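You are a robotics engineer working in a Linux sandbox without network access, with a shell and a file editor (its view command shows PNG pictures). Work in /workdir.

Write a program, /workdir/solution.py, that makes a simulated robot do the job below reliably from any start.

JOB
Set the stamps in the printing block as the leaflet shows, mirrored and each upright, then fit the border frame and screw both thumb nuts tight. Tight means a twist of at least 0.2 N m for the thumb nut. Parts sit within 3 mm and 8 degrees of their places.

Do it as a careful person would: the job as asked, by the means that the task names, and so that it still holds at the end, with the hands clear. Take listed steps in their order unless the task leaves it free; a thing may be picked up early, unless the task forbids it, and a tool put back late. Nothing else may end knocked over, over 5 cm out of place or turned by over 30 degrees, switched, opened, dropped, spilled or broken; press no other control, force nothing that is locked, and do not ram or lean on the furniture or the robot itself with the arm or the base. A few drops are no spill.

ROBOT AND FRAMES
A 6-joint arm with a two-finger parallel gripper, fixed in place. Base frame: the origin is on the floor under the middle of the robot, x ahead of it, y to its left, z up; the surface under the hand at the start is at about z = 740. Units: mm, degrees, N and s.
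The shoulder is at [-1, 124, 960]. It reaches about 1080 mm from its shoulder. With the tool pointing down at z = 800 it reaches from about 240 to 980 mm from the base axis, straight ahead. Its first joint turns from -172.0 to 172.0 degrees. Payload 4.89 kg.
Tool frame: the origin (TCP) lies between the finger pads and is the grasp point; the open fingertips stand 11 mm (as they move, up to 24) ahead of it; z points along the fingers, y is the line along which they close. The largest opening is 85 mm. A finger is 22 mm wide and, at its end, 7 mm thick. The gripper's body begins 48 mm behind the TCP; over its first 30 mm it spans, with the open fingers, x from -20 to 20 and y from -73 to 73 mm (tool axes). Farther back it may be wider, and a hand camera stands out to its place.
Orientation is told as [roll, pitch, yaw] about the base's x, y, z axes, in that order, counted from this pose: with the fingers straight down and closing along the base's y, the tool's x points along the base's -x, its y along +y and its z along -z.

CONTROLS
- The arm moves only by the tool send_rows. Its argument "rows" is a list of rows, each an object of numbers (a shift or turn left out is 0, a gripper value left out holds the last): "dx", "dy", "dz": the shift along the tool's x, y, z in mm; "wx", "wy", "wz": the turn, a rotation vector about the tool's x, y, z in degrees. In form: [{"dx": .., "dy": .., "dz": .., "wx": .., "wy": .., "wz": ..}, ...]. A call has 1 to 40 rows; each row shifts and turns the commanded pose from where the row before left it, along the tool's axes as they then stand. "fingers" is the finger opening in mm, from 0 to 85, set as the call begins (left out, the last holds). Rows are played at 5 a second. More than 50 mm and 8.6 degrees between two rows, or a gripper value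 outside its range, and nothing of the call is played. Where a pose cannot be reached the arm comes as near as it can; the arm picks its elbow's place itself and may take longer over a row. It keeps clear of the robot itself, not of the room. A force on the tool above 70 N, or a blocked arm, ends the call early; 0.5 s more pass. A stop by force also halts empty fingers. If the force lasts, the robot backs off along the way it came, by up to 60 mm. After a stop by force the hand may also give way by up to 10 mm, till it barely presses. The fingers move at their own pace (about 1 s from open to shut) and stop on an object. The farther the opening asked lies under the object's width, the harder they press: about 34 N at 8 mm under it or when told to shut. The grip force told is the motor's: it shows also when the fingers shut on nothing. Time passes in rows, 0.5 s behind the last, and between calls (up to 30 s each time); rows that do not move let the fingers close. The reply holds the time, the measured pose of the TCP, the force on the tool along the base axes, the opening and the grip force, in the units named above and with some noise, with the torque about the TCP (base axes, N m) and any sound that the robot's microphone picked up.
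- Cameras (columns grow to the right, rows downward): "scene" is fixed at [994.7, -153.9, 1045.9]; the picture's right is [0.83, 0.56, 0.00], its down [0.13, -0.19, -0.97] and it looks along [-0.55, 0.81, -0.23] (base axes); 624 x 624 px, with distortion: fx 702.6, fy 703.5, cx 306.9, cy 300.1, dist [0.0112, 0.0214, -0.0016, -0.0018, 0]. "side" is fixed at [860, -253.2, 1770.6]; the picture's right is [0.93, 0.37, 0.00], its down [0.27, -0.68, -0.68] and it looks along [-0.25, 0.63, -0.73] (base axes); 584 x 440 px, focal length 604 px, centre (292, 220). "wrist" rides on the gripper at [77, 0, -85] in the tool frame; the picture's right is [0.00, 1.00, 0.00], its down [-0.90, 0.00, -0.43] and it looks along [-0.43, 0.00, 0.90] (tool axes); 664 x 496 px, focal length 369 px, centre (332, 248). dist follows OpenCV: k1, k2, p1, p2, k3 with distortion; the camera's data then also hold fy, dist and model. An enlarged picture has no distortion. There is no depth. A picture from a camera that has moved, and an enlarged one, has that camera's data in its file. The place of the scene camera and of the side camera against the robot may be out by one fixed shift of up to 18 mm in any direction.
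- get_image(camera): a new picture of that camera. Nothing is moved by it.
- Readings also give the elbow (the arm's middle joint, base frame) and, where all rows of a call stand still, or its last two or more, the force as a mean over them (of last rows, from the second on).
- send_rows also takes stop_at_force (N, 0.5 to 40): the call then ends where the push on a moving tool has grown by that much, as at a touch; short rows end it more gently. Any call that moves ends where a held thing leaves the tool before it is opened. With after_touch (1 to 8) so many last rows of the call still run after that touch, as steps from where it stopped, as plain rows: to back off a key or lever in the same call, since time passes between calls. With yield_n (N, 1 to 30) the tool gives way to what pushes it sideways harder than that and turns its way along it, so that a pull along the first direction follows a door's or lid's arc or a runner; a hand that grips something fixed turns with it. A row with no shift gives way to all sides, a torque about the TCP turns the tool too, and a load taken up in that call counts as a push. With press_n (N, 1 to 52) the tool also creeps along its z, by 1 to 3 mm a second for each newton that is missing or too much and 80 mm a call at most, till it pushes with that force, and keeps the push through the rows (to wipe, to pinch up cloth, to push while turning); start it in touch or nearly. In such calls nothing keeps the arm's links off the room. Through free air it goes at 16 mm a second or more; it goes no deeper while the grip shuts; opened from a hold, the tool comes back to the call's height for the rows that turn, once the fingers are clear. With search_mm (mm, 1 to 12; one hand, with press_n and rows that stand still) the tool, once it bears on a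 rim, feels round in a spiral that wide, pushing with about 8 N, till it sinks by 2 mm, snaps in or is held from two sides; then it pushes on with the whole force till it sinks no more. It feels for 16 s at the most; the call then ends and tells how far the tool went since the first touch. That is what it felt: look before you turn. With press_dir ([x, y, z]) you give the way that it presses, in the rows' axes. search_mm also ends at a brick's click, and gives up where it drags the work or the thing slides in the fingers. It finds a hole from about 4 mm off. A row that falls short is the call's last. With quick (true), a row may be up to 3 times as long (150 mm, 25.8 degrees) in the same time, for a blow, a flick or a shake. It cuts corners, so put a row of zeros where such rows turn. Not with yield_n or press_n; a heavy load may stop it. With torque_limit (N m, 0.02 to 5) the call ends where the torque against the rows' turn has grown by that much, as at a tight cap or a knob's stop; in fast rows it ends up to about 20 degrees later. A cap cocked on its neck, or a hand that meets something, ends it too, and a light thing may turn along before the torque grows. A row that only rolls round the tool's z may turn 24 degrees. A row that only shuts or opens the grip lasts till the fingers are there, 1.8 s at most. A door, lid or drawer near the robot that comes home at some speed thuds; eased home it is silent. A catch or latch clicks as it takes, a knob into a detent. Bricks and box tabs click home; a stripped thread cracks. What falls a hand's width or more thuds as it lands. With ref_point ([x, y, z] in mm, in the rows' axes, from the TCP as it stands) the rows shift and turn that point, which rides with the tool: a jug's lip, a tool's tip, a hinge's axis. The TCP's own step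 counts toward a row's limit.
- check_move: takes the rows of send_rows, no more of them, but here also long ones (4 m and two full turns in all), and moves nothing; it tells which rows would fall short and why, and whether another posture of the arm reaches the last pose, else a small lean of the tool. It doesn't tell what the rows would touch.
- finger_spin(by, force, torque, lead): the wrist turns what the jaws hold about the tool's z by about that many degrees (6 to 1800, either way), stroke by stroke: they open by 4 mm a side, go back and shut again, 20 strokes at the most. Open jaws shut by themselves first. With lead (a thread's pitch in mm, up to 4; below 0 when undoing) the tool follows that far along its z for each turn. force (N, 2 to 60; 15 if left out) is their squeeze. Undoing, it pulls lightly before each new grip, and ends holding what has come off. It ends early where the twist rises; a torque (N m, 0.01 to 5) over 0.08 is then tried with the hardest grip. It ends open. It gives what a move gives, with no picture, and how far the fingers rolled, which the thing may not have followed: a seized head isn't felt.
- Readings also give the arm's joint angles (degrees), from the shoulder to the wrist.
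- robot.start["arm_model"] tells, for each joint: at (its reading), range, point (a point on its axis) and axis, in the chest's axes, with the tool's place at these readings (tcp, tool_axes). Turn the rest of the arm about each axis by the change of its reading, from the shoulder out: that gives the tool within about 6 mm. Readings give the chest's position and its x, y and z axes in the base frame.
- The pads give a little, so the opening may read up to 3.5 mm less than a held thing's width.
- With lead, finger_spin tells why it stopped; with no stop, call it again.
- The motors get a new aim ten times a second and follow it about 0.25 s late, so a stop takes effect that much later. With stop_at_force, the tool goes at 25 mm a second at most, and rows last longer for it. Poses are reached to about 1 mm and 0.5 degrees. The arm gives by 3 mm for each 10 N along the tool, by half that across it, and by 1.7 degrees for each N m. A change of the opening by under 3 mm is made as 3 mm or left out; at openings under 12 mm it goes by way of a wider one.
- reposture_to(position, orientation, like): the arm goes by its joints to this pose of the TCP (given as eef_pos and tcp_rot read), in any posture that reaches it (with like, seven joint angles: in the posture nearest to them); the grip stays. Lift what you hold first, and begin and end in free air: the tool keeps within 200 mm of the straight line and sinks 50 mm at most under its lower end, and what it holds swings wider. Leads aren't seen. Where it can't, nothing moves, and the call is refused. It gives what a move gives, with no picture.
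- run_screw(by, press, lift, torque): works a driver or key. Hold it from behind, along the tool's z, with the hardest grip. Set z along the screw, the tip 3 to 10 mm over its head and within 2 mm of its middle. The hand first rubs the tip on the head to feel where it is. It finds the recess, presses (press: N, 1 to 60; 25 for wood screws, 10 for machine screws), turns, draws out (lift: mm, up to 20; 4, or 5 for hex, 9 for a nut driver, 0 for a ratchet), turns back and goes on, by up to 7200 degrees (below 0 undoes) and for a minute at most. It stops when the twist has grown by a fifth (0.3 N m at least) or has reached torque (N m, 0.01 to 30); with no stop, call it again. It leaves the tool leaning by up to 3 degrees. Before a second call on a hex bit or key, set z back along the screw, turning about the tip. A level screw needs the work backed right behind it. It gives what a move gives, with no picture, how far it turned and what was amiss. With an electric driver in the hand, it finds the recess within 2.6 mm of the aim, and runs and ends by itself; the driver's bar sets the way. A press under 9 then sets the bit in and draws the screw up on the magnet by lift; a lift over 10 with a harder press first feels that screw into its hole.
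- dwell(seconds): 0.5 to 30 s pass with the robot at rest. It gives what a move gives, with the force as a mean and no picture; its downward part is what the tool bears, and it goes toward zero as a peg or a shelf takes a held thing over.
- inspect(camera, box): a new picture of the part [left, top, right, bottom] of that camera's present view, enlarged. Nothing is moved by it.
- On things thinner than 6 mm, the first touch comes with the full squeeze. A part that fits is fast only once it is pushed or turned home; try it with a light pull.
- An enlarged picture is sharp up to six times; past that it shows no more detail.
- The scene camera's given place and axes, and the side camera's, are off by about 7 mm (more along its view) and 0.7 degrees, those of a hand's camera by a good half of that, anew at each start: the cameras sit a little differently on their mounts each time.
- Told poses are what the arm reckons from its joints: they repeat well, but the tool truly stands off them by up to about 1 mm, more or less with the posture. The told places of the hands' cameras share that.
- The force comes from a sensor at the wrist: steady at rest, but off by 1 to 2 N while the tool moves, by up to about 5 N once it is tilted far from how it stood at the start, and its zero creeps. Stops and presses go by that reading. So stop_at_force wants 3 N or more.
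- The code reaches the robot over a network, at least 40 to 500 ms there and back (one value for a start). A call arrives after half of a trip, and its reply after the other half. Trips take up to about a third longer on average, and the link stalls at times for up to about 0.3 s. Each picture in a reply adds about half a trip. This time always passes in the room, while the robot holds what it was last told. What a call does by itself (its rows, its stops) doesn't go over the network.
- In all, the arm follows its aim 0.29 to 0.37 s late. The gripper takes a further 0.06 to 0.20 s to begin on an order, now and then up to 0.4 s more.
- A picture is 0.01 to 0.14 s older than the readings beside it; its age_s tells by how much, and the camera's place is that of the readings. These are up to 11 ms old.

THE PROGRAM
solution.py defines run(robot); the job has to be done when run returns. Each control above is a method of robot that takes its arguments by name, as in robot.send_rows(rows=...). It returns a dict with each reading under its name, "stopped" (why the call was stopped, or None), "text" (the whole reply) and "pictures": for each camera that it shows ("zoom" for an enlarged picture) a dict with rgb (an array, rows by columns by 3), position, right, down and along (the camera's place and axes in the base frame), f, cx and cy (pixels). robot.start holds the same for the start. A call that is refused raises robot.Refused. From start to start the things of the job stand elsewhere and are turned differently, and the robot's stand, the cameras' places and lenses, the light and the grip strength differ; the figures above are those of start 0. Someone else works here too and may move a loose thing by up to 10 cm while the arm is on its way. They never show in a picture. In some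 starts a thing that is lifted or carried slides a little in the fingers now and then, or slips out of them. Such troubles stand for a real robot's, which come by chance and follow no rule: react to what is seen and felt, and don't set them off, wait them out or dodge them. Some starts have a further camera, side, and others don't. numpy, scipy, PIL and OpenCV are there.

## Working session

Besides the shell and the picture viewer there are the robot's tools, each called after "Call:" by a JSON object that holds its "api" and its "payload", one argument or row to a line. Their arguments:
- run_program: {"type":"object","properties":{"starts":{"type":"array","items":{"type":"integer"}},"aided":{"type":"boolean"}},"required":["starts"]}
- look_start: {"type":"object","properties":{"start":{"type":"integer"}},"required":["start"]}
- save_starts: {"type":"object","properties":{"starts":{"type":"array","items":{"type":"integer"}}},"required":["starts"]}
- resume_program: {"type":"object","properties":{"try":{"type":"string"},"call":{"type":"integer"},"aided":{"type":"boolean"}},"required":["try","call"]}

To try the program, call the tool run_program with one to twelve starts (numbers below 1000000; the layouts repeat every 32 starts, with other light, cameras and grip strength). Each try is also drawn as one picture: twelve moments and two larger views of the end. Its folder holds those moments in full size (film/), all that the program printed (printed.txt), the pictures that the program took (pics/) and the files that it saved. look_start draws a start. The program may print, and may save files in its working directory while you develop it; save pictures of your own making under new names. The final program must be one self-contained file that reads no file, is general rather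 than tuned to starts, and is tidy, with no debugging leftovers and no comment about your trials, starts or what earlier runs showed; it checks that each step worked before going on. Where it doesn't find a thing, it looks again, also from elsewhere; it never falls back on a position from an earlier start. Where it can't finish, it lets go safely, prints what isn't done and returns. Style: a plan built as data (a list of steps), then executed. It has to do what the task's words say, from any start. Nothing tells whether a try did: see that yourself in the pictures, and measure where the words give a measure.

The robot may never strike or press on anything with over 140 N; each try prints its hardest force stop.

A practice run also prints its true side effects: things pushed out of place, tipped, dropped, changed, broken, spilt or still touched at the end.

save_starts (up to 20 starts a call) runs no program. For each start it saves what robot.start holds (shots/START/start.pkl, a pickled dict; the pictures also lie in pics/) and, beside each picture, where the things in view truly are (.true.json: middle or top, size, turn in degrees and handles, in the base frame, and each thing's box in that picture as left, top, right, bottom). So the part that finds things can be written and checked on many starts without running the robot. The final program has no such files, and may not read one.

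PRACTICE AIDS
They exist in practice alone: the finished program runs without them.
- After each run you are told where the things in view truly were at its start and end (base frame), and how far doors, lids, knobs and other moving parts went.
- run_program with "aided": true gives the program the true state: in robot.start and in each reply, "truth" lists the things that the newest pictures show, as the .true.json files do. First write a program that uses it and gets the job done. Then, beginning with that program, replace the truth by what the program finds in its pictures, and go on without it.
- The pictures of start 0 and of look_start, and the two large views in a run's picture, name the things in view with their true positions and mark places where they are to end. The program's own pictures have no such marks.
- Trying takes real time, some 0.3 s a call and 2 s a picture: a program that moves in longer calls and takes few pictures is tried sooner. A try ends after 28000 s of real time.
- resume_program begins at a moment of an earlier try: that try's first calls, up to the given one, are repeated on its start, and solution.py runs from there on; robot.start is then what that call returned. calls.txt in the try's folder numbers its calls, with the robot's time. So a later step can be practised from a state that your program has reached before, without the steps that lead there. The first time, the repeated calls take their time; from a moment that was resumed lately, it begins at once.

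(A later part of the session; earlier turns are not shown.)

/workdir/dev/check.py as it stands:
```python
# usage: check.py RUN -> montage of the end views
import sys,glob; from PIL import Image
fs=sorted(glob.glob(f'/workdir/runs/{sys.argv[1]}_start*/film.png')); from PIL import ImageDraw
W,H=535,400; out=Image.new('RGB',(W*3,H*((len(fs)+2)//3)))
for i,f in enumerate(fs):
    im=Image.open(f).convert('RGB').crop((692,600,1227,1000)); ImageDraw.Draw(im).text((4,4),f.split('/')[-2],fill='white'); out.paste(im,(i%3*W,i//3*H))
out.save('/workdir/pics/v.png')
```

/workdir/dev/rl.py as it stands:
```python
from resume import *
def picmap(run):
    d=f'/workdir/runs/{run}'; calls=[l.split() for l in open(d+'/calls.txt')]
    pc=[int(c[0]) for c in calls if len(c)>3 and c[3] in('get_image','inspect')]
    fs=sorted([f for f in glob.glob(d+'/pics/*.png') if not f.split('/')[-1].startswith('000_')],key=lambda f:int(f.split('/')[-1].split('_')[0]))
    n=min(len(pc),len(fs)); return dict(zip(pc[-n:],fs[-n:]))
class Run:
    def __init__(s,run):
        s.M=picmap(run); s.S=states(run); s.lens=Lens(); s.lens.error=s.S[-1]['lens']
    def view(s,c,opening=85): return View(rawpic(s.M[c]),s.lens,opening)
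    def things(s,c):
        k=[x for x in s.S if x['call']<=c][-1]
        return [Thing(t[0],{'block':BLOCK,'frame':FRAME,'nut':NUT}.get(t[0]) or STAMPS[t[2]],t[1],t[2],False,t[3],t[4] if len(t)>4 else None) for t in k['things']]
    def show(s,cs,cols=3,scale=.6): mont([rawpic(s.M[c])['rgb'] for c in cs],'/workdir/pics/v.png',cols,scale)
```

Call:
{"api": "run_program", "payload": {
  "starts": [99,101,102,108,112,113,114,116,117,118,106,127],
  "aided": false
}}

```text
start 99: the program ran to its end; ended at 1791 s after 1075 calls; force stops 0; side effects: none; picture: runs/028_start99/film.png
truly, at the start (base frame, mm): printing block middle [453.0, 394.0, 761.0], turned 154.0 degrees; letter y stamp middle [788.0, 367.0, 761.0], turned -53.0 degrees; letter o stamp middle [340.0, 651.0, 761.0], turned 132.0 degrees; letter u stamp middle [750.0, 378.0, 761.0], turned -50.0 degrees; flower stamp middle [217.0, 714.0, 749.0], turned -123.0 degrees; letter a stamp middle [430.0, 701.0, 761.0], turned 135.0 degrees; letter r stamp middle [694.0, 268.0, 761.0], turned 81.0 degrees; letter e stamp middle [735.0, 464.0, 761.0], turned -176.0 degrees; letter i stamp middle [650.0, 289.0, 761.0], turned 73.0 degrees; letter n stamp middle [800.0, 282.0, 761.0], turned 75.0 degrees; letter v stamp middle [246.0, 516.0, 753.0], turned -39.0 degrees; letter i stamp middle [283.0, 655.0, 761.0], turned 176.0 degrees; letter t stamp middle [366.0, 752.0, 761.0], turned -7.0 degrees; letter e stamp middle [290.0, 767.0, 749.0], turned -13.0 degrees; letter d stamp middle [725.0, 206.0, 761.0], turned 16.0 degrees; border frame middle [567.0, 525.0, 756.0], turned -45.0 degrees
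truly, at the end (base frame, mm): printing block middle [453.0, 394.0, 761.0], turned 154.0 degrees; letter y stamp middle [386.0, 404.0, 767.0], turned 154.0 degrees; letter o stamp middle [405.0, 395.0, 767.0], turned 154.0 degrees; letter u stamp middle [425.0, 385.0, 767.0], turned 154.0 degrees; flower stamp middle [444.0, 375.0, 767.0], turned -116.0 degrees; letter a stamp middle [464.0, 366.0, 767.0], turned 154.0 degrees; letter r stamp middle [483.0, 357.0, 767.0], turned 154.0 degrees; letter e stamp middle [502.0, 347.0, 767.0], turned 154.0 degrees; letter i stamp middle [404.0, 440.0, 767.0], turned -26.0 degrees; letter n stamp middle [423.0, 430.0, 767.0], turned 154.0 degrees; letter v stamp middle [442.0, 422.0, 767.0], turned 154.0 degrees; letter i stamp middle [462.0, 411.0, 767.0], turned -26.0 degrees; letter t stamp middle [481.0, 402.0, 767.0], turned 154.0 degrees; letter e stamp middle [501.0, 393.0, 767.0], turned 155.0 degrees; letter d stamp middle [519.0, 383.0, 767.0], turned 154.0 degrees; border frame middle [454.0, 394.0, 771.0], turned -26.0 degrees
set the stamp R in row 1, pocket 2: the fingers didn't close properly on the stamp
The nut bears a twist of 0.27 N m.
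The nut bears a twist of 0.28 N m.
All steps are done.

start 101: the program ran to its end; ended at 1585 s after 950 calls; force stops 0; side effects: none; picture: runs/028_start101/film.png
truly, at the start (base frame, mm): printing block middle [524.0, 341.0, 758.0], turned -145.0 degrees; letter y stamp middle [914.0, 338.0, 761.0], turned 5.0 degrees; letter o stamp middle [485.0, 791.0, 761.0], turned -126.0 degrees; letter u stamp middle [841.0, 308.0, 761.0], turned 168.0 degrees; flower stamp middle [375.0, 550.0, 761.0], turned 55.0 degrees; letter a stamp middle [548.0, 681.0, 761.0], turned -43.0 degrees; letter r stamp middle [735.0, 357.0, 761.0], turned 72.0 degrees; letter e stamp middle [802.0, 562.0, 761.0], turned 51.0 degrees; letter i stamp middle [776.0, 284.0, 761.0], turned 154.0 degrees; letter n stamp middle [904.0, 417.0, 761.0], turned -130.0 degrees; letter v stamp middle [418.0, 713.0, 761.0], turned 67.0 degrees; letter i stamp middle [499.0, 741.0, 761.0], turned -37.0 degrees; letter t stamp middle [305.0, 685.0, 761.0], turned -132.0 degrees; letter e stamp middle [336.0, 593.0, 761.0], turned 96.0 degrees; letter d stamp middle [839.0, 390.0, 761.0], turned 71.0 degrees; border frame middle [673.0, 560.0, 756.0], turned -45.0 degrees
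truly, at the end (base frame, mm): printing block middle [523.0, 341.0, 758.0], turned -145.0 degrees; letter y stamp middle [482.0, 287.0, 761.0], turned -145.0 degrees; letter o stamp middle [500.0, 299.0, 762.0], turned 35.0 degrees; letter u stamp middle [517.0, 312.0, 762.0], turned -145.0 degrees; flower stamp middle [535.0, 323.0, 763.0], turned -55.0 degrees; letter a stamp middle [553.0, 336.0, 764.0], turned -145.0 degrees; letter r stamp middle [570.0, 349.0, 765.0], turned -145.0 degrees; letter e stamp middle [547.0, 381.0, 765.0], turned -145.0 degrees; letter i stamp middle [458.0, 320.0, 761.0], turned 35.0 degrees; letter n stamp middle [476.0, 332.0, 762.0], turned -145.0 degrees; letter v stamp middle [493.0, 344.0, 763.0], turned -145.0 degrees; letter i stamp middle [511.0, 357.0, 763.0], turned -145.0 degrees; letter t stamp middle [529.0, 369.0, 764.0], turned -145.0 degrees; letter e stamp middle [588.0, 361.0, 765.0], turned -145.0 degrees; letter d stamp middle [565.0, 394.0, 766.0], turned -145.0 degrees; border frame middle [523.0, 339.0, 768.0], turned -145.0 degrees
The nut bears a twist of 0.36 N m.
The nut bears a twist of 0.40 N m.
All steps are done.

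start 102: the program ran to its end; ended at 1848 s after 1160 calls; force stops 0; side effects: none; picture: runs/028_start102/film.png
truly, at the start (base frame, mm): printing block middle [355.0, 525.0, 761.0], turned -45.0 degrees; letter y stamp middle [672.0, 353.0, 761.0], turned 134.0 degrees; letter o stamp middle [217.0, 834.0, 761.0], turned -135.0 degrees; letter u stamp middle [628.0, 307.0, 761.0], turned -28.0 degrees; flower stamp middle [159.0, 601.0, 753.0], turned -171.0 degrees; letter a stamp middle [361.0, 651.0, 761.0], turned -4.0 degrees; letter r stamp middle [566.0, 314.0, 761.0], turned 101.0 degrees; letter e stamp middle [551.0, 544.0, 761.0], turned -121.0 degrees; letter i stamp middle [487.0, 421.0, 761.0], turned -18.0 degrees; letter n stamp middle [588.0, 278.0, 761.0], turned -166.0 degrees; letter v stamp middle [103.0, 658.0, 749.0], turned 22.0 degrees; letter i stamp middle [249.0, 852.0, 761.0], turned 85.0 degrees; letter t stamp middle [177.0, 815.0, 761.0], turned 91.0 degrees; letter e stamp middle [240.0, 813.0, 761.0], turned 44.0 degrees; letter d stamp middle [527.0, 343.0, 761.0], turned 143.0 degrees; border frame middle [422.0, 731.0, 756.0], turned -40.0 degrees
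truly, at the end (base frame, mm): printing block middle [355.0, 525.0, 761.0], turned -45.0 degrees; letter y stamp middle [415.0, 493.0, 767.0], turned -45.0 degrees; letter o stamp middle [400.0, 509.0, 767.0], turned -45.0 degrees; letter u stamp middle [384.0, 524.0, 767.0], turned -45.0 degrees; flower stamp middle [369.0, 540.0, 767.0], turned -135.0 degrees; letter a stamp middle [354.0, 554.0, 767.0], turned -45.0 degrees; letter r stamp middle [338.0, 570.0, 767.0], turned -45.0 degrees; letter e stamp middle [310.0, 542.0, 767.0], turned -45.0 degrees; letter i stamp middle [387.0, 466.0, 767.0], turned -45.0 degrees; letter n stamp middle [371.0, 481.0, 767.0], turned -44.0 degrees; letter v stamp middle [356.0, 496.0, 767.0], turned -45.0 degrees; letter i stamp middle [341.0, 511.0, 767.0], turned 135.0 degrees; letter t stamp middle [325.0, 526.0, 767.0], turned -45.0 degrees; letter e stamp middle [323.0, 585.0, 767.0], turned -45.0 degrees; letter d stamp middle [295.0, 557.0, 767.0], turned -45.0 degrees; border frame middle [356.0, 526.0, 771.0], turned -45.0 degrees
set the stamp E in row 1, pocket 1: the stamp is no longer where it was
The nut bears a twist of 0.25 N m.
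The nut bears a twist of 0.31 N m.
All steps are done.

start 108: the program ran to its end; ended at 1747 s after 951 calls; force stops 0; side effects: none; picture: runs/028_start108/film.png
truly, at the start (base frame, mm): printing block middle [427.0, 407.0, 758.0], turned 54.0 degrees; letter y stamp middle [815.0, 426.0, 761.0], turned 73.0 degrees; letter o stamp middle [397.0, 715.0, 761.0], turned 135.0 degrees; letter u stamp middle [769.0, 328.0, 761.0], turned -4.0 degrees; flower stamp middle [384.0, 807.0, 761.0], turned -176.0 degrees; letter a stamp middle [517.0, 723.0, 761.0], turned -23.0 degrees; letter r stamp middle [757.0, 266.0, 761.0], turned -111.0 degrees; letter e stamp middle [695.0, 605.0, 761.0], turned 32.0 degrees; letter i stamp middle [837.0, 325.0, 761.0], turned -48.0 degrees; letter n stamp middle [698.0, 262.0, 761.0], turned 37.0 degrees; letter v stamp middle [350.0, 682.0, 761.0], turned 14.0 degrees; letter i stamp middle [313.0, 600.0, 761.0], turned 133.0 degrees; letter t stamp middle [308.0, 747.0, 761.0], turned 42.0 degrees; letter e stamp middle [332.0, 805.0, 753.0], turned 174.0 degrees; letter d stamp middle [568.0, 315.0, 761.0], turned -16.0 degrees; border frame middle [602.0, 560.0, 756.0], turned -45.0 degrees
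truly, at the end (base frame, mm): printing block middle [427.0, 406.0, 758.0], turned 53.0 degrees; letter y stamp middle [449.0, 469.0, 767.0], turned 53.0 degrees; letter o stamp middle [436.0, 452.0, 766.0], turned -126.0 degrees; letter u stamp middle [424.0, 435.0, 765.0], turned 53.0 degrees; flower stamp middle [410.0, 417.0, 764.0], turned 53.0 degrees; letter a stamp middle [398.0, 400.0, 763.0], turned 54.0 degrees; letter r stamp middle [384.0, 383.0, 762.0], turned 53.0 degrees; letter e stamp middle [417.0, 359.0, 763.0], turned 54.0 degrees; letter i stamp middle [482.0, 445.0, 767.0], turned 53.0 degrees; letter n stamp middle [469.0, 427.0, 766.0], turned 53.0 degrees; letter v stamp middle [456.0, 410.0, 765.0], turned 53.0 degrees; letter i stamp middle [443.0, 393.0, 764.0], turned -126.0 degrees; letter t stamp middle [430.0, 375.0, 763.0], turned 53.0 degrees; letter e stamp middle [372.0, 365.0, 761.0], turned 53.0 degrees; letter d stamp middle [404.0, 341.0, 762.0], turned 53.0 degrees; border frame middle [426.0, 406.0, 769.0], turned 53.0 degrees
set the stamp * in row 1, pocket 4: the hand stopped on its way (stopped in row 30: the held thing left the tool; the commanded pose is now the measured one)
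The nut bears a twist of 0.37 N m.
The nut bears a twist of 0.37 N m.
All steps are done.

start 112: the program ran to its end; ended at 1850 s after 1092 calls; force stops 0; side effects: none; picture: runs/028_start112/film.png
truly, at the start (base frame, mm): printing block middle [439.0, 466.0, 758.0], turned 136.0 degrees; letter y stamp middle [793.0, 366.0, 761.0], turned -8.0 degrees; letter o stamp middle [446.0, 871.0, 761.0], turned 101.0 degrees; letter u stamp middle [684.0, 324.0, 761.0], turned 139.0 degrees; flower stamp middle [339.0, 745.0, 761.0], turned -128.0 degrees; letter a stamp middle [492.0, 833.0, 761.0], turned 136.0 degrees; letter r stamp middle [849.0, 449.0, 761.0], turned -158.0 degrees; letter e stamp middle [754.0, 490.0, 761.0], turned -128.0 degrees; letter i stamp middle [839.0, 406.0, 761.0], turned 124.0 degrees; letter n stamp middle [792.0, 468.0, 761.0], turned 70.0 degrees; letter v stamp middle [281.0, 598.0, 749.0], turned -33.0 degrees; letter i stamp middle [392.0, 743.0, 761.0], turned 156.0 degrees; letter t stamp middle [295.0, 815.0, 761.0], turned -39.0 degrees; letter e stamp middle [250.0, 639.0, 749.0], turned -107.0 degrees; letter d stamp middle [731.0, 276.0, 761.0], turned -73.0 degrees; border frame middle [602.0, 631.0, 756.0], turned -45.0 degrees
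truly, at the end (base frame, mm): printing block middle [438.0, 464.0, 758.0], turned 136.0 degrees; letter y stamp middle [377.0, 495.0, 762.0], turned 135.0 degrees; letter o stamp middle [392.0, 480.0, 762.0], turned 135.0 degrees; letter u stamp middle [408.0, 465.0, 762.0], turned 136.0 degrees; flower stamp middle [423.0, 450.0, 762.0], turned -135.0 degrees; letter a stamp middle [439.0, 434.0, 762.0], turned 136.0 degrees; letter r stamp middle [455.0, 419.0, 762.0], turned 135.0 degrees; letter e stamp middle [470.0, 404.0, 762.0], turned 136.0 degrees; letter i stamp middle [405.0, 523.0, 765.0], turned -44.0 degrees; letter n stamp middle [420.0, 508.0, 765.0], turned 136.0 degrees; letter v stamp middle [436.0, 493.0, 765.0], turned 136.0 degrees; letter i stamp middle [451.0, 478.0, 765.0], turned -44.0 degrees; letter t stamp middle [467.0, 462.0, 765.0], turned 136.0 degrees; letter e stamp middle [483.0, 448.0, 765.0], turned 135.0 degrees; letter d stamp middle [498.0, 432.0, 765.0], turned 136.0 degrees; border frame middle [438.0, 463.0, 768.0], turned 136.0 degrees
set the stamp Y in row 1, pocket 7: the stamp slipped out of the fingers
The nut bears a twist of 0.33 N m.
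The nut bears a twist of 0.29 N m.
All steps are done.

start 113: the program ran to its end; ended at 2201 s after 1177 calls; force stops 0; side effects: none; picture: runs/028_start113/film.png
truly, at the start (base frame, mm): printing block middle [461.0, 489.0, 761.0], turned -45.0 degrees; letter y stamp middle [655.0, 285.0, 761.0], turned -64.0 degrees; letter o stamp middle [394.0, 757.0, 761.0], turned 167.0 degrees; letter u stamp middle [602.0, 354.0, 761.0], turned -58.0 degrees; flower stamp middle [301.0, 700.0, 761.0], turned -135.0 degrees; letter a stamp middle [479.0, 730.0, 761.0], turned 80.0 degrees; letter r stamp middle [678.0, 254.0, 761.0], turned 14.0 degrees; letter e stamp middle [725.0, 559.0, 761.0], turned 170.0 degrees; letter i stamp middle [800.0, 383.0, 761.0], turned 46.0 degrees; letter n stamp middle [757.0, 256.0, 749.0], turned -116.0 degrees; letter v stamp middle [268.0, 674.0, 761.0], turned 108.0 degrees; letter i stamp middle [374.0, 825.0, 761.0], turned -173.0 degrees; letter t stamp middle [281.0, 600.0, 761.0], turned -21.0 degrees; letter e stamp middle [295.0, 843.0, 749.0], turned 83.0 degrees; letter d stamp middle [742.0, 420.0, 761.0], turned 176.0 degrees; border frame middle [567.0, 595.0, 756.0], turned -45.0 degrees
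truly, at the end (base frame, mm): printing block middle [461.0, 489.0, 761.0], turned -45.0 degrees; letter y stamp middle [521.0, 457.0, 767.0], turned -46.0 degrees; letter o stamp middle [505.0, 473.0, 767.0], turned 135.0 degrees; letter u stamp middle [490.0, 489.0, 767.0], turned -45.0 degrees; flower stamp middle [475.0, 503.0, 767.0], turned 135.0 degrees; letter a stamp middle [459.0, 519.0, 767.0], turned -46.0 degrees; letter r stamp middle [445.0, 534.0, 767.0], turned -45.0 degrees; letter e stamp middle [430.0, 550.0, 767.0], turned -45.0 degrees; letter i stamp middle [492.0, 430.0, 767.0], turned 135.0 degrees; letter n stamp middle [476.0, 445.0, 767.0], turned -45.0 degrees; letter v stamp middle [461.0, 460.0, 767.0], turned -45.0 degrees; letter i stamp middle [446.0, 475.0, 767.0], turned -46.0 degrees; letter t stamp middle [431.0, 491.0, 767.0], turned -45.0 degrees; letter e stamp middle [416.0, 506.0, 767.0], turned -45.0 degrees; letter d stamp middle [400.0, 522.0, 767.0], turned -45.0 degrees; border frame middle [460.0, 489.0, 771.0], turned 135.0 degrees
set the stamp E in row 2, pocket 2: the hand stopped on its way (stopped in row 17: the held thing left the tool; the commanded pose is now the measured one)
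The nut bears a twist of 0.37 N m.
The nut bears a twist of 0.37 N m.
All steps are done.

start 114: the program ran to its end; ended at 1642 s after 1036 calls; force stops 0; side effects: none; picture: runs/028_start114/film.png
truly, at the start (base frame, mm): printing block middle [227.0, 495.0, 758.0], turned 44.0 degrees; letter y stamp middle [677.0, 485.0, 761.0], turned 29.0 degrees; letter o stamp middle [189.0, 795.0, 761.0], turned 49.0 degrees; letter u stamp middle [669.0, 311.0, 749.0], turned 130.0 degrees; flower stamp middle [129.0, 677.0, 761.0], turned 55.0 degrees; letter a stamp middle [322.0, 781.0, 761.0], turned -136.0 degrees; letter r stamp middle [699.0, 422.0, 761.0], turned -101.0 degrees; letter e stamp middle [646.0, 552.0, 761.0], turned -60.0 degrees; letter i stamp middle [554.0, 318.0, 761.0], turned 131.0 degrees; letter n stamp middle [589.0, 376.0, 761.0], turned 92.0 degrees; letter v stamp middle [212.0, 658.0, 761.0], turned -77.0 degrees; letter i stamp middle [155.0, 609.0, 753.0], turned 115.0 degrees; letter t stamp middle [298.0, 843.0, 761.0], turned 98.0 degrees; letter e stamp middle [177.0, 860.0, 753.0], turned -133.0 degrees; letter d stamp middle [635.0, 470.0, 761.0], turned 95.0 degrees; border frame middle [461.0, 631.0, 756.0], turned -45.0 degrees
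truly, at the end (base frame, mm): printing block middle [227.0, 495.0, 758.0], turned 44.0 degrees; letter y stamp middle [677.0, 485.0, 761.0], turned 29.0 degrees; letter o stamp middle [189.0, 795.0, 761.0], turned 49.0 degrees; letter u stamp middle [669.0, 311.0, 749.0], turned 130.0 degrees; flower stamp middle [214.0, 509.0, 763.0], turned -46.0 degrees; letter a stamp middle [198.0, 495.0, 763.0], turned 44.0 degrees; letter r stamp middle [182.0, 479.0, 762.0], turned 44.0 degrees; letter e stamp middle [646.0, 552.0, 761.0], turned -60.0 degrees; letter i stamp middle [554.0, 318.0, 761.0], turned 131.0 degrees; letter n stamp middle [589.0, 376.0, 761.0], turned 92.0 degrees; letter v stamp middle [212.0, 658.0, 761.0], turned -77.0 degrees; letter i stamp middle [155.0, 609.0, 753.0], turned 115.0 degrees; letter t stamp middle [256.0, 793.0, 761.0], turned 98.0 degrees; letter e stamp middle [166.0, 464.0, 761.0], turned 44.0 degrees; letter d stamp middle [635.0, 470.0, 761.0], turned 95.0 degrees; border frame middle [461.0, 631.0, 756.0], turned -45.0 degrees
set the stamp U in row 1, pocket 5: no stamp for this step is to be seen
set the stamp U in row 1, pocket 5: no stamp for this step is to be seen
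set the stamp U in row 1, pocket 5: no stamp for this step is to be seen
set the stamp U in row 1, pocket 5: no stamp for this step is to be seen
set the stamp U in row 1, pocket 5: no stamp for this step is to be seen
set the stamp U in row 1, pocket 5: no stamp for this step is to be seen
set the stamp U in row 1, pocket 5: no stamp for this step is to be seen
set the stamp U in row 1, pocket 5: no stamp for this step is to be seen
Not done: set the stamp U in row 1, pocket 5; set the stamp O in row 1, pocket 6; set the stamp Y in row 1, pocket 7; set the stamp D in row 2, pocket 1; set the stamp E in row 2, pocket 2; set the stamp T in row 2, pocket 3; set the stamp I in row 2, pocket 4; set the stamp V in row 2, pocket 5; set the stamp N in row 2, pocket 6; set the stamp I in row 2, pocket 7; check the stamps; fit the border frame; screw the left thumb nut tight; screw the right thumb nut tight; check the finished block

start 116: the program ran to its end; ended at 1976 s after 1172 calls; force stops 0; side effects: none; picture: runs/028_start116/film.png
truly, at the start (base frame, mm): printing block middle [390.0, 560.0, 761.0], turned -45.0 degrees; letter y stamp middle [680.0, 481.0, 761.0], turned -23.0 degrees; letter o stamp middle [218.0, 925.0, 749.0], turned -93.0 degrees; letter u stamp middle [653.0, 443.0, 761.0], turned -147.0 degrees; flower stamp middle [171.0, 823.0, 761.0], turned 94.0 degrees; letter a stamp middle [392.0, 805.0, 761.0], turned 110.0 degrees; letter r stamp middle [624.0, 474.0, 761.0], turned 81.0 degrees; letter e stamp middle [578.0, 704.0, 761.0], turned 10.0 degrees; letter i stamp middle [698.0, 421.0, 761.0], turned 80.0 degrees; letter n stamp middle [598.0, 450.0, 761.0], turned -131.0 degrees; letter v stamp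 middle [108.0, 805.0, 749.0], turned -156.0 degrees; letter i stamp middle [288.0, 753.0, 761.0], turned 91.0 degrees; letter t stamp middle [212.0, 645.0, 761.0], turned -125.0 degrees; letter e stamp middle [242.0, 682.0, 761.0], turned -95.0 degrees; letter d stamp middle [742.0, 470.0, 761.0], turned -165.0 degrees; border frame middle [496.0, 666.0, 756.0], turned -45.0 degrees
truly, at the end (base frame, mm): printing block middle [390.0, 560.0, 761.0], turned -45.0 degrees; letter y stamp middle [450.0, 528.0, 767.0], turned -45.0 degrees; letter o stamp middle [435.0, 543.0, 767.0], turned 135.0 degrees; letter u stamp middle [420.0, 558.0, 767.0], turned -45.0 degrees; flower stamp middle [404.0, 574.0, 767.0], turned 135.0 degrees; letter a stamp middle [388.0, 589.0, 767.0], turned -45.0 degrees; letter r stamp middle [374.0, 605.0, 767.0], turned -45.0 degrees; letter e stamp middle [359.0, 619.0, 767.0], turned -45.0 degrees; letter i stamp middle [375.0, 545.0, 767.0], turned 135.0 degrees; letter n stamp middle [406.0, 515.0, 767.0], turned -45.0 degrees; letter v stamp middle [391.0, 531.0, 767.0], turned -45.0 degrees; letter i stamp middle [422.0, 500.0, 767.0], turned 135.0 degrees; letter t stamp middle [360.0, 561.0, 767.0], turned -45.0 degrees; letter e stamp middle [345.0, 576.0, 767.0], turned -45.0 degrees; letter d stamp middle [330.0, 592.0, 767.0], turned -45.0 degrees; border frame middle [390.0, 560.0, 771.0], turned 135.0 degrees
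set the stamp V in row 2, pocket 5: the hand stopped on its way (stopped in row 7: the held thing left the tool; the commanded pose is now the measured one)
The nut bears a twist of 0.41 N m.
screw the right thumb nut tight: the hand stopped on its way (stopped in row 12: the held thing left the tool; the commanded pose is now the measured one)
The nut bears a twist of 0.42 N m.
All steps are done.

start 117: the program ran to its end; ended at 1896 s after 997 calls; force stops 0; side effects: none; picture: runs/028_start117/film.png
truly, at the start (base frame, mm): printing block middle [369.0, 538.0, 759.0], turned -137.0 degrees; letter y stamp middle [725.0, 419.0, 761.0], turned -58.0 degrees; letter o stamp middle [330.0, 767.0, 761.0], turned 89.0 degrees; letter u stamp middle [588.0, 498.0, 761.0], turned 178.0 degrees; flower stamp middle [243.0, 650.0, 749.0], turned 98.0 degrees; letter a stamp middle [439.0, 767.0, 761.0], turned -158.0 degrees; letter r stamp middle [851.0, 427.0, 749.0], turned -24.0 degrees; letter e stamp middle [728.0, 588.0, 761.0], turned 71.0 degrees; letter i stamp middle [612.0, 399.0, 761.0], turned 84.0 degrees; letter n stamp middle [713.0, 339.0, 761.0], turned 66.0 degrees; letter v stamp middle [349.0, 888.0, 761.0], turned 100.0 degrees; letter i stamp middle [190.0, 748.0, 761.0], turned 124.0 degrees; letter t stamp middle [306.0, 810.0, 761.0], turned 133.0 degrees; letter e stamp middle [405.0, 848.0, 761.0], turned -167.0 degrees; letter d stamp middle [752.0, 449.0, 761.0], turned -13.0 degrees; border frame middle [567.0, 666.0, 756.0], turned -45.0 degrees
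truly, at the end (base frame, mm): printing block middle [368.0, 537.0, 758.0], turned -137.0 degrees; letter y stamp middle [334.0, 478.0, 761.0], turned -137.0 degrees; letter o stamp middle [350.0, 493.0, 762.0], turned -137.0 degrees; letter u stamp middle [367.0, 508.0, 763.0], turned -137.0 degrees; flower stamp middle [381.0, 522.0, 764.0], turned 133.0 degrees; letter a stamp middle [397.0, 537.0, 765.0], turned -137.0 degrees; letter r stamp middle [413.0, 551.0, 766.0], turned -137.0 degrees; letter e stamp middle [429.0, 567.0, 767.0], turned -137.0 degrees; letter i stamp middle [355.0, 551.0, 764.0], turned 43.0 degrees; letter n stamp middle [322.0, 522.0, 762.0], turned -137.0 degrees; letter v stamp middle [339.0, 537.0, 763.0], turned -137.0 degrees; letter i stamp middle [307.0, 507.0, 761.0], turned 43.0 degrees; letter t stamp middle [370.0, 566.0, 765.0], turned -137.0 degrees; letter e stamp middle [386.0, 581.0, 766.0], turned -137.0 degrees; letter d stamp middle [402.0, 596.0, 767.0], turned -137.0 degrees; border frame middle [367.0, 537.0, 769.0], turned 43.0 degrees
The nut bears a twist of 0.37 N m.
The nut bears a twist of 0.38 N m.
All steps are done.

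start 118: the program ran to its end; ended at 2235 s after 1219 calls; force stops 0; side effects: none; picture: runs/028_start118/film.png
truly, at the start (base frame, mm): printing block middle [461.0, 560.0, 761.0], turned -45.0 degrees; letter y stamp middle [771.0, 338.0, 749.0], turned -107.0 degrees; letter o stamp middle [453.0, 880.0, 761.0], turned -119.0 degrees; letter u stamp middle [654.0, 359.0, 761.0], turned -68.0 degrees; flower stamp middle [267.0, 771.0, 761.0], turned -30.0 degrees; letter a stamp middle [445.0, 794.0, 761.0], turned 136.0 degrees; letter r stamp middle [757.0, 416.0, 761.0], turned -137.0 degrees; letter e stamp middle [703.0, 670.0, 761.0], turned -124.0 degrees; letter i stamp middle [779.0, 457.0, 761.0], turned 28.0 degrees; letter n stamp middle [624.0, 413.0, 761.0], turned -119.0 degrees; letter v stamp middle [372.0, 858.0, 761.0], turned 153.0 degrees; letter i stamp middle [348.0, 806.0, 761.0], turned 94.0 degrees; letter t stamp middle [317.0, 712.0, 761.0], turned 167.0 degrees; letter e stamp middle [366.0, 706.0, 761.0], turned 66.0 degrees; letter d stamp middle [683.0, 327.0, 761.0], turned -56.0 degrees; border frame middle [594.0, 649.0, 756.0], turned -48.0 degrees
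truly, at the end (base frame, mm): printing block middle [461.0, 560.0, 761.0], turned -45.0 degrees; letter y stamp middle [521.0, 528.0, 767.0], turned -45.0 degrees; letter o stamp middle [506.0, 543.0, 767.0], turned -45.0 degrees; letter u stamp middle [490.0, 559.0, 767.0], turned -45.0 degrees; flower stamp middle [475.0, 574.0, 767.0], turned -45.0 degrees; letter a stamp middle [460.0, 590.0, 767.0], turned -45.0 degrees; letter r stamp middle [444.0, 604.0, 767.0], turned -45.0 degrees; letter e stamp middle [416.0, 576.0, 767.0], turned -45.0 degrees; letter i stamp middle [447.0, 545.0, 767.0], turned 135.0 degrees; letter n stamp middle [477.0, 515.0, 767.0], turned -45.0 degrees; letter v stamp middle [462.0, 530.0, 767.0], turned -45.0 degrees; letter i stamp middle [492.0, 499.0, 767.0], turned 135.0 degrees; letter t stamp middle [431.0, 562.0, 767.0], turned -45.0 degrees; letter e stamp middle [430.0, 620.0, 767.0], turned -45.0 degrees; letter d stamp middle [401.0, 592.0, 767.0], turned -45.0 degrees; border frame middle [461.0, 560.0, 771.0], turned 135.0 degrees
set the stamp R in row 1, pocket 2: the stamp is no longer where it was
set the stamp Y in row 1, pocket 7: there is no clear way for the hand
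The nut bears a twist of 0.32 N m.
The nut bears a twist of 0.32 N m.
All steps are done.

start 106: the program ran to its end; ended at 2471 s after 1361 calls; force stops 0; side effects: none; picture: runs/028_start106/film.png
truly, at the start (base frame, mm): printing block middle [478.0, 383.0, 759.0], turned 48.0 degrees; letter y stamp middle [824.0, 363.0, 761.0], turned 33.0 degrees; letter o stamp middle [297.0, 583.0, 761.0], turned 63.0 degrees; letter u stamp middle [794.0, 308.0, 753.0], turned 152.0 degrees; flower stamp middle [351.0, 816.0, 761.0], turned 69.0 degrees; letter a stamp middle [504.0, 767.0, 761.0], turned -97.0 degrees; letter r stamp middle [652.0, 342.0, 761.0], turned 94.0 degrees; letter e stamp middle [692.0, 482.0, 761.0], turned -102.0 degrees; letter i stamp middle [736.0, 305.0, 761.0], turned 134.0 degrees; letter n stamp middle [707.0, 385.0, 761.0], turned -59.0 degrees; letter v stamp middle [428.0, 790.0, 761.0], turned 7.0 degrees; letter i stamp middle [323.0, 609.0, 761.0], turned 91.0 degrees; letter t stamp middle [264.0, 637.0, 761.0], turned 80.0 degrees; letter e stamp middle [218.0, 649.0, 761.0], turned -173.0 degrees; letter d stamp middle [692.0, 325.0, 761.0], turned 33.0 degrees; border frame middle [567.0, 595.0, 756.0], turned -45.0 degrees
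truly, at the end (base frame, mm): printing block middle [477.0, 382.0, 759.0], turned 47.0 degrees; letter y stamp middle [506.0, 443.0, 766.0], turned 47.0 degrees; letter o stamp middle [492.0, 428.0, 766.0], turned 47.0 degrees; letter u stamp middle [477.0, 412.0, 765.0], turned 47.0 degrees; flower stamp middle [462.0, 396.0, 765.0], turned -133.0 degrees; letter a stamp middle [448.0, 380.0, 764.0], turned 47.0 degrees; letter r stamp middle [433.0, 364.0, 764.0], turned 47.0 degrees; letter e stamp middle [463.0, 336.0, 764.0], turned 47.0 degrees; letter i stamp middle [536.0, 416.0, 766.0], turned -133.0 degrees; letter n stamp middle [521.0, 400.0, 766.0], turned 47.0 degrees; letter v stamp middle [507.0, 385.0, 765.0], turned 47.0 degrees; letter i stamp middle [492.0, 369.0, 765.0], turned -133.0 degrees; letter t stamp middle [477.0, 353.0, 764.0], turned 48.0 degrees; letter e stamp middle [418.0, 348.0, 764.0], turned 47.0 degrees; letter d stamp middle [448.0, 320.0, 764.0], turned 47.0 degrees; border frame middle [478.0, 382.0, 769.0], turned -133.0 degrees
set the stamp E in row 1, pocket 1: the stamp is no longer where it was
set the stamp O in row 1, pocket 6: the hand stopped on its way (stopped in row 12: the held thing left the tool; the commanded pose is now the measured one)
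set the stamp I in row 2, pocket 7: the hand stopped on its way (stopped in row 23: the held thing left the tool; the commanded pose is now the measured one)
set the stamp I in row 2, pocket 7: the hand stopped on its way (stopped in row 7: the held thing left the tool; the commanded pose is now the measured one)
screw the left thumb nut tight: the nut slipped out of the fingers
The nut bears a twist of 0.24 N m.
The nut bears a twist of 0.25 N m.
All steps are done.

start 127: the program ran to its end; ended at 1675 s after 965 calls; force stops 0; side effects: none; picture: runs/028_start127/film.png
truly, at the start (base frame, mm): printing block middle [488.0, 375.0, 757.0], turned 145.0 degrees; letter y stamp middle [879.0, 375.0, 761.0], turned -66.0 degrees; letter o stamp middle [328.0, 607.0, 761.0], turned -177.0 degrees; letter u stamp middle [947.0, 307.0, 749.0], turned -136.0 degrees; flower stamp middle [329.0, 670.0, 761.0], turned 172.0 degrees; letter a stamp middle [590.0, 724.0, 761.0], turned 15.0 degrees; letter r stamp middle [812.0, 281.0, 761.0], turned 88.0 degrees; letter e stamp middle [819.0, 420.0, 761.0], turned 12.0 degrees; letter i stamp middle [813.0, 184.0, 753.0], turned 22.0 degrees; letter n stamp middle [783.0, 253.0, 761.0], turned 45.0 degrees; letter v stamp middle [468.0, 815.0, 761.0], turned -13.0 degrees; letter i stamp middle [404.0, 759.0, 761.0], turned -172.0 degrees; letter t stamp middle [434.0, 832.0, 753.0], turned -32.0 degrees; letter e stamp middle [395.0, 543.0, 761.0], turned -163.0 degrees; letter d stamp middle [732.0, 343.0, 761.0], turned 160.0 degrees; border frame middle [673.0, 560.0, 756.0], turned -45.0 degrees
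truly, at the end (base frame, mm): printing block middle [486.0, 374.0, 757.0], turned 145.0 degrees; letter y stamp middle [422.0, 394.0, 761.0], turned 145.0 degrees; letter o stamp middle [439.0, 381.0, 762.0], turned -35.0 degrees; letter u stamp middle [457.0, 369.0, 762.0], turned 145.0 degrees; flower stamp middle [475.0, 357.0, 762.0], turned 55.0 degrees; letter a stamp middle [493.0, 345.0, 763.0], turned 145.0 degrees; letter r stamp middle [510.0, 332.0, 763.0], turned 145.0 degrees; letter e stamp middle [527.0, 320.0, 763.0], turned 145.0 degrees; letter i stamp middle [444.0, 427.0, 763.0], turned -35.0 degrees; letter n stamp middle [463.0, 414.0, 763.0], turned 145.0 degrees; letter v stamp middle [480.0, 402.0, 764.0], turned 145.0 degrees; letter i stamp middle [498.0, 390.0, 764.0], turned 145.0 degrees; letter t stamp middle [515.0, 377.0, 764.0], turned 145.0 degrees; letter e stamp middle [533.0, 365.0, 765.0], turned 145.0 degrees; letter d stamp middle [551.0, 353.0, 765.0], turned 145.0 degrees; border frame middle [486.0, 372.0, 768.0], turned 145.0 degrees
The nut bears a twist of 0.36 N m.
The nut bears a twist of 0.37 N m.
All steps are done.
```

```bash
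cd /workdir; diff solution.py dev/final_v3.py && echo same; cd dev; python3 check.py 028
```

```text
same
```

View /workdir/pics/v.png

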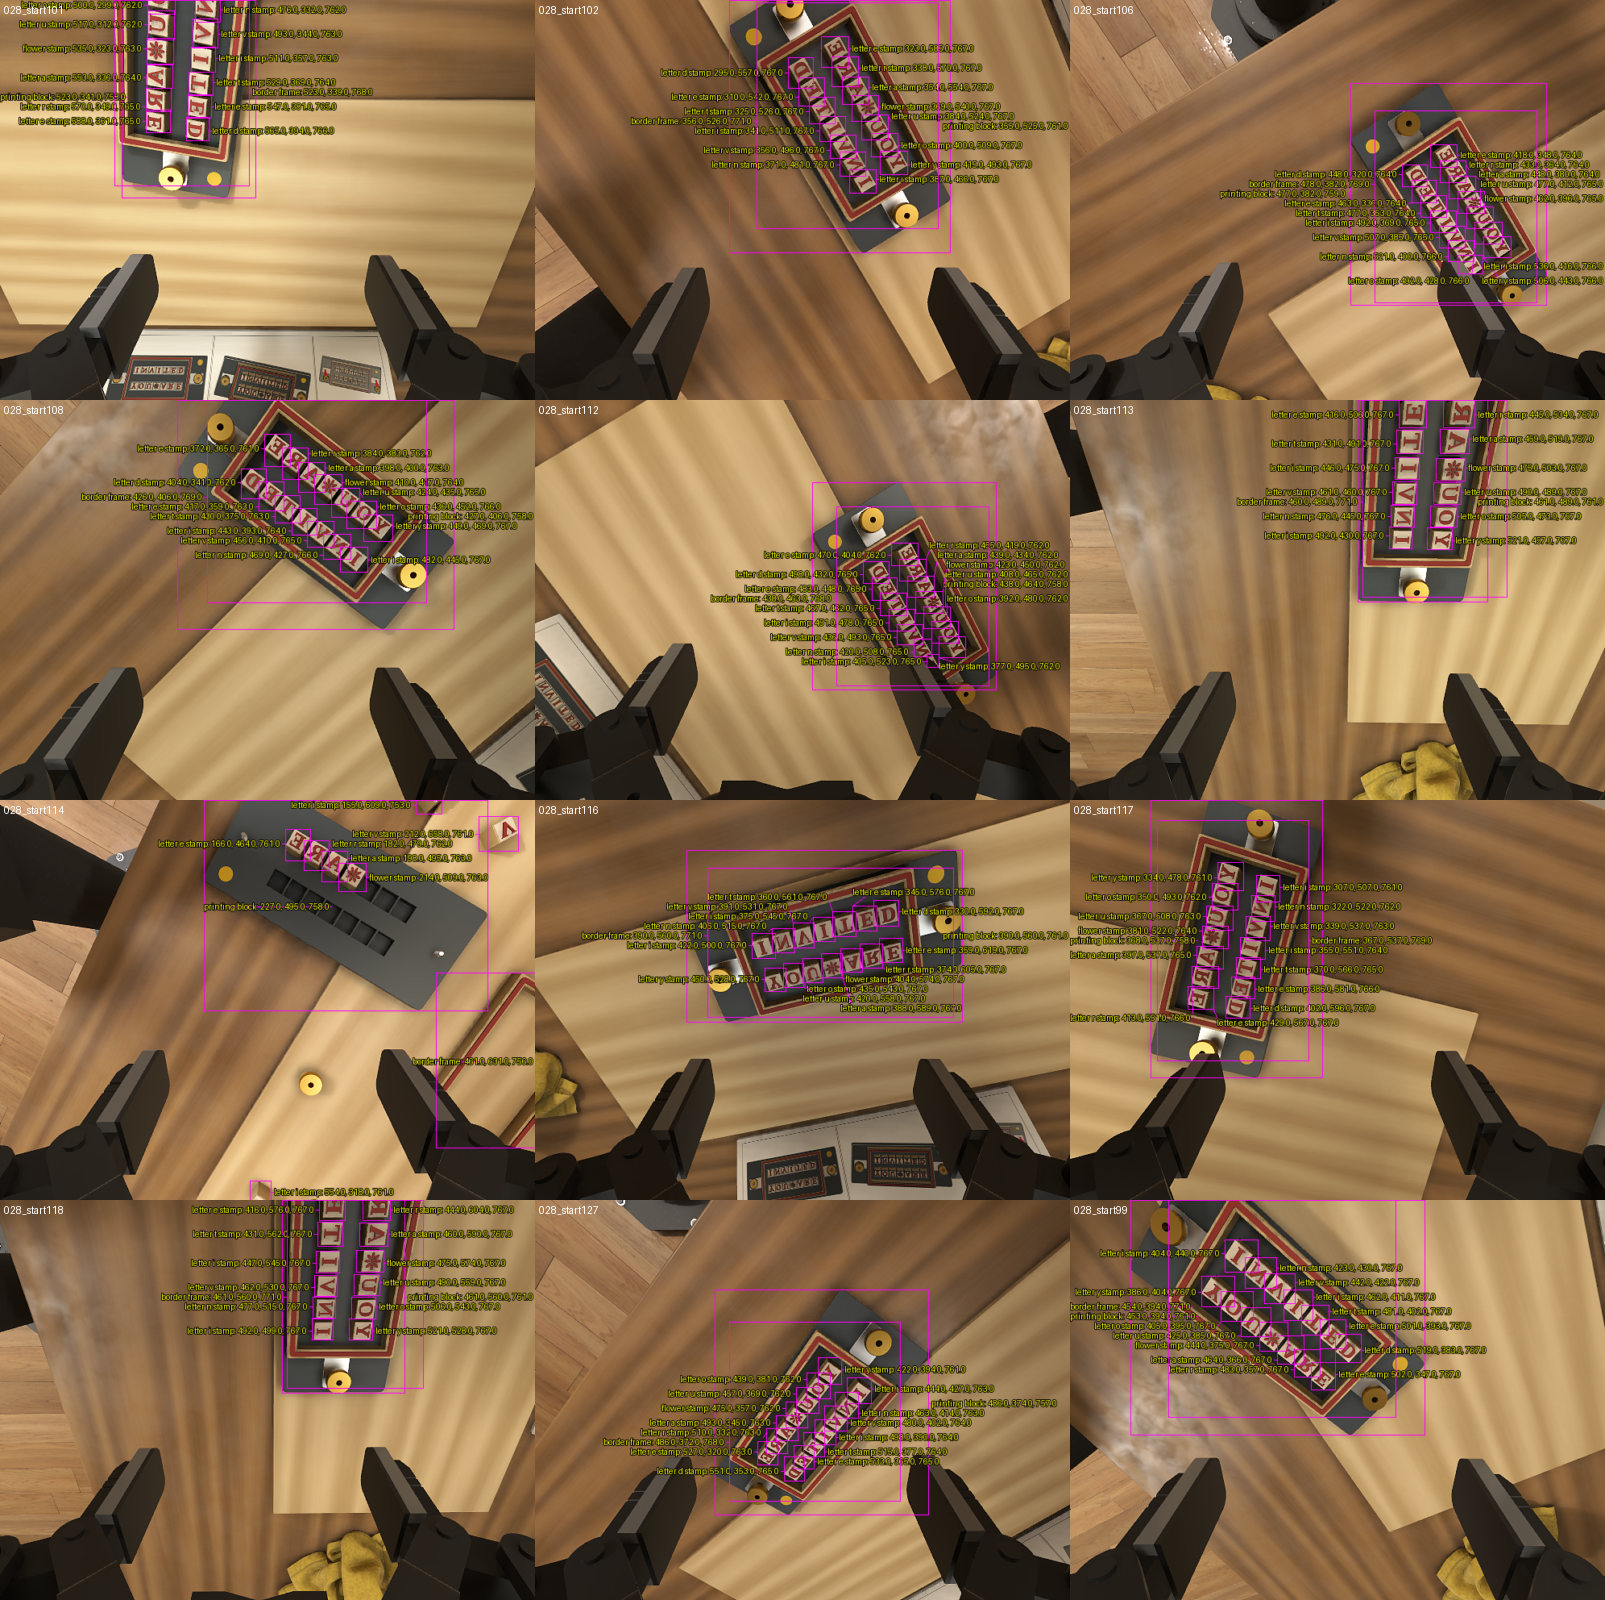

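```bash
cd /workdir; grep -n "^class \|^def \|^    def \|^# ---" solution.py | sed -n '60,175p' | awk -F: '{printf "%s:%s | ", $1, $2}' | sed 's/    def //g' | cut -c1-6000; echo; cat dev/t24.py
```

```text
510:__init__(self, centre, half, step) | 515:points(self, z) | 518:cells(self, points) | 523:hull(self, points) | 527:covered(self, points, margin=0.0) | 535:seen_by(self, view, z) | 541:mosaic(self, views, z) | 552:def redness(colour) | 556:def yellowness(colour) | 560:def best_matches(grid, feature, outline, rim, count=1) | 581:def facing_views(views, point, count, half=0.0) | 583:detail(view) | 590:def dot_contrast(pose, views) | 600:def find_block(views, centre, half, calibrate=False) | 607:best_fit(guesses, stages) | 625:def find_board(views, block, grey) | 641:def find_frame(views, grid, allowed, z) | 652:def find_cloth(views, grid, grey, z) | 666:def busy_spots(views, grid, allowed, known, z) | 693:class EdgeMap | 697:__init__(self, view, centre, half) | 710:support(self, shape, pose, shifts) | 723:def attitudes(kind, askew) | 725:turns(tilts, bearings, rolls=(0,)) | 738:def search_part(kind, views, centre, reach, floors, others, askew) | 757:def settle_fit(part, views, others) | 759:fitted(reaches, freedom) | 776:def has_its_colour(part, views, grey) | 788:def glyph_picture(letter, quarters) | 796:def read_stamp(stamp, views, others) | 817:# ---------------------------------------------------------------- the room and the arm | 819:class Trouble(Exception) | 823:class NoWay(Trouble) | 827:def surface_points(shape, step) | 840:def finger_points(opening) | 848:class Linkage | 851:__init__(self, start) | 861:radius(self, point) | 864:wrist(self, at, ahead) | 871:roll(self, pose) | 876:pose(self, at, ahead, roll) | 880:leeway(self, pose) | 893:points(self, pose)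 | 901:class Room | 905:__init__(self, board) | 915:on_board(self, points) | 919:beyond_board(self, points) | 923:floor(self, points) | 926:is_open(self, points, margin) | 931:furnish(self, things) | 951:free_spots(self, base, near, count=8) | 968:depth(self, points, margin) | 973:class Arm | 976:__init__(self, robot) | 984:pose(self) | 989:opening(self) | 992:follow(self, poses, **options) | 1008:line(self, start, end, step) | 1022:shortfall(self, pose, opening) | 1029:route(self, goal, opening) | 1053:travel(self, goal, fingers=None) | 1060:settle(self, goal) | 1071:feel(self, by, step=1.2, force=4.0) | 1075:back_off(self, by) | 1081:as_read(self, pose, view) | 1085:grip(self, opening) | 1088:spin_fingers(self, **options) | 1092:view(self, box=None) | 1100:pixel(self, pose, point) | 1106:close_up(self, point, half) | 1113:face(self, point, offset, heading=None) | 1139:# ---------------------------------------------------------------- what is known about the work | 1148:def is_among(point, things, distance) | 1152:def is_at(part, pose) | 1159:class Bench | 1162:__init__(self, arm) | 1169:things(self) | 1173:fitted(self) | 1176:others(self, thing) | 1179:forget(self, thing) | 1183:remember(self, thing) | 1190:sweep(self, rings, bearings) | 1203:get_bearings(self) | 1222:cloth_in(self, views) | 1226:calibrate(self) | 1242:scan(self, attempt) | 1255:loose(self, kind=None) | 1258:missing(self) | 1263:over_block(self, points, margin=0.0) | 1267:stud_under(self, part) | 1273:floors(self, point) | 1285:identify(self, kinds, views, point, reach, askew, others) | 1296:close_views(self, point, offsets, half) | 1308:study(self, part) | 1324:pick_out_parts(self, views) | 1343:refit_block(self, views, held=None) | 1354:move_block(self, pose) | 1359:sits_right(self, part, views) | 1367:views_of_block(self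) | 1374:views_of_seat(self, part) | 1381:check_fitted(self) | 1392:locate_frame(self, views) | 1401:study_frame(self) | 1409:is_still_there(self, part, views) | 1414:take_stock(self) | 1439:# ---------------------------------------------------------------- choosing grasps | 1447:class Grasp | 1453:def tool_at(part, tips, closing, ahead) | 1459:def seatings(part, seat) | 1465:def closing_lines(part) | 1474:def straight_grasps(part) | 1484:def slanted_grasps(part, turns=range(-180, 180, 10), depths=(4, 2, 0, -2, -4), asides=(0, -4, 4, -8, 8)) | 1500:class Planner | 1503:__init__(self, arm) | 1507:crowding(self, tool, opening) | 1520:seat_cost(self, part, tool, block) | 

from rl import *
run='024_start63'; M=picmap(run); cs=sorted(M); lens=Lens(); V=lambda c,o=85:View(rawpic(M[c]),lens,o)
pose,_=find_block([V(c) for c in cs[:8]],*SEARCH_AREA)
pose,share=find_block([V(c) for c in cs[8:20]],pose[:3,3],260,calibrate=True); print(share,tw(pose),tw(lens.error))
plan=make_plan(); block=Thing('block',BLOCK,pose)
def fitted(pose):
    T=[]
    for s in plan:
        if s.seat is not None: T.append(Thing(s.kind,{'frame':FRAME,'nut':NUT}.get(s.kind) or STAMPS[s.letter],pose@s.seat,s.letter,True,s,s.seat))
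    return T
T=fitted(pose); nut=T[-1]; shape=assembly([(BLOCK,np.eye(4))]+[(t.shape,t.seat) for t in T[:-1]]); ims=[]
for calls in ((924,926,928,930),(1058,1060,1062,1064),(1196,1198,1200,1202)):
    vs=[V(c,34.4) for c in calls]; p=pose
    for _ in range(2): p,s=best_of(refine(shape,p,vs,r,(3,3,1,.6,.6,2),[nut]) for r in ((2,1.5,1.2,.8),(5,3,2,1.2,.8)))
    T=fitted(p); seat=p@nut.seat
    q,s2=refine(NUT,seat,vs[1:],(3,2,1.5,1),(2,2,2,1,1,4),[Thing('block',BLOCK,p)]+T[:-1],seat[:3,:3])
    print(calls[0],'block',round(s,2),tw(inverse(pose)@p),'nut',round(s2,2),tw(inverse(seat)@q))
    if calls[0]<1100: ims+=[cv2.resize(overlay(v,[(shape,p),(NUT,seat)]),(400,300),interpolation=cv2.INTER_AREA) for v in vs]
mont(ims,'/workdir/pics/v.png',4,1)
```

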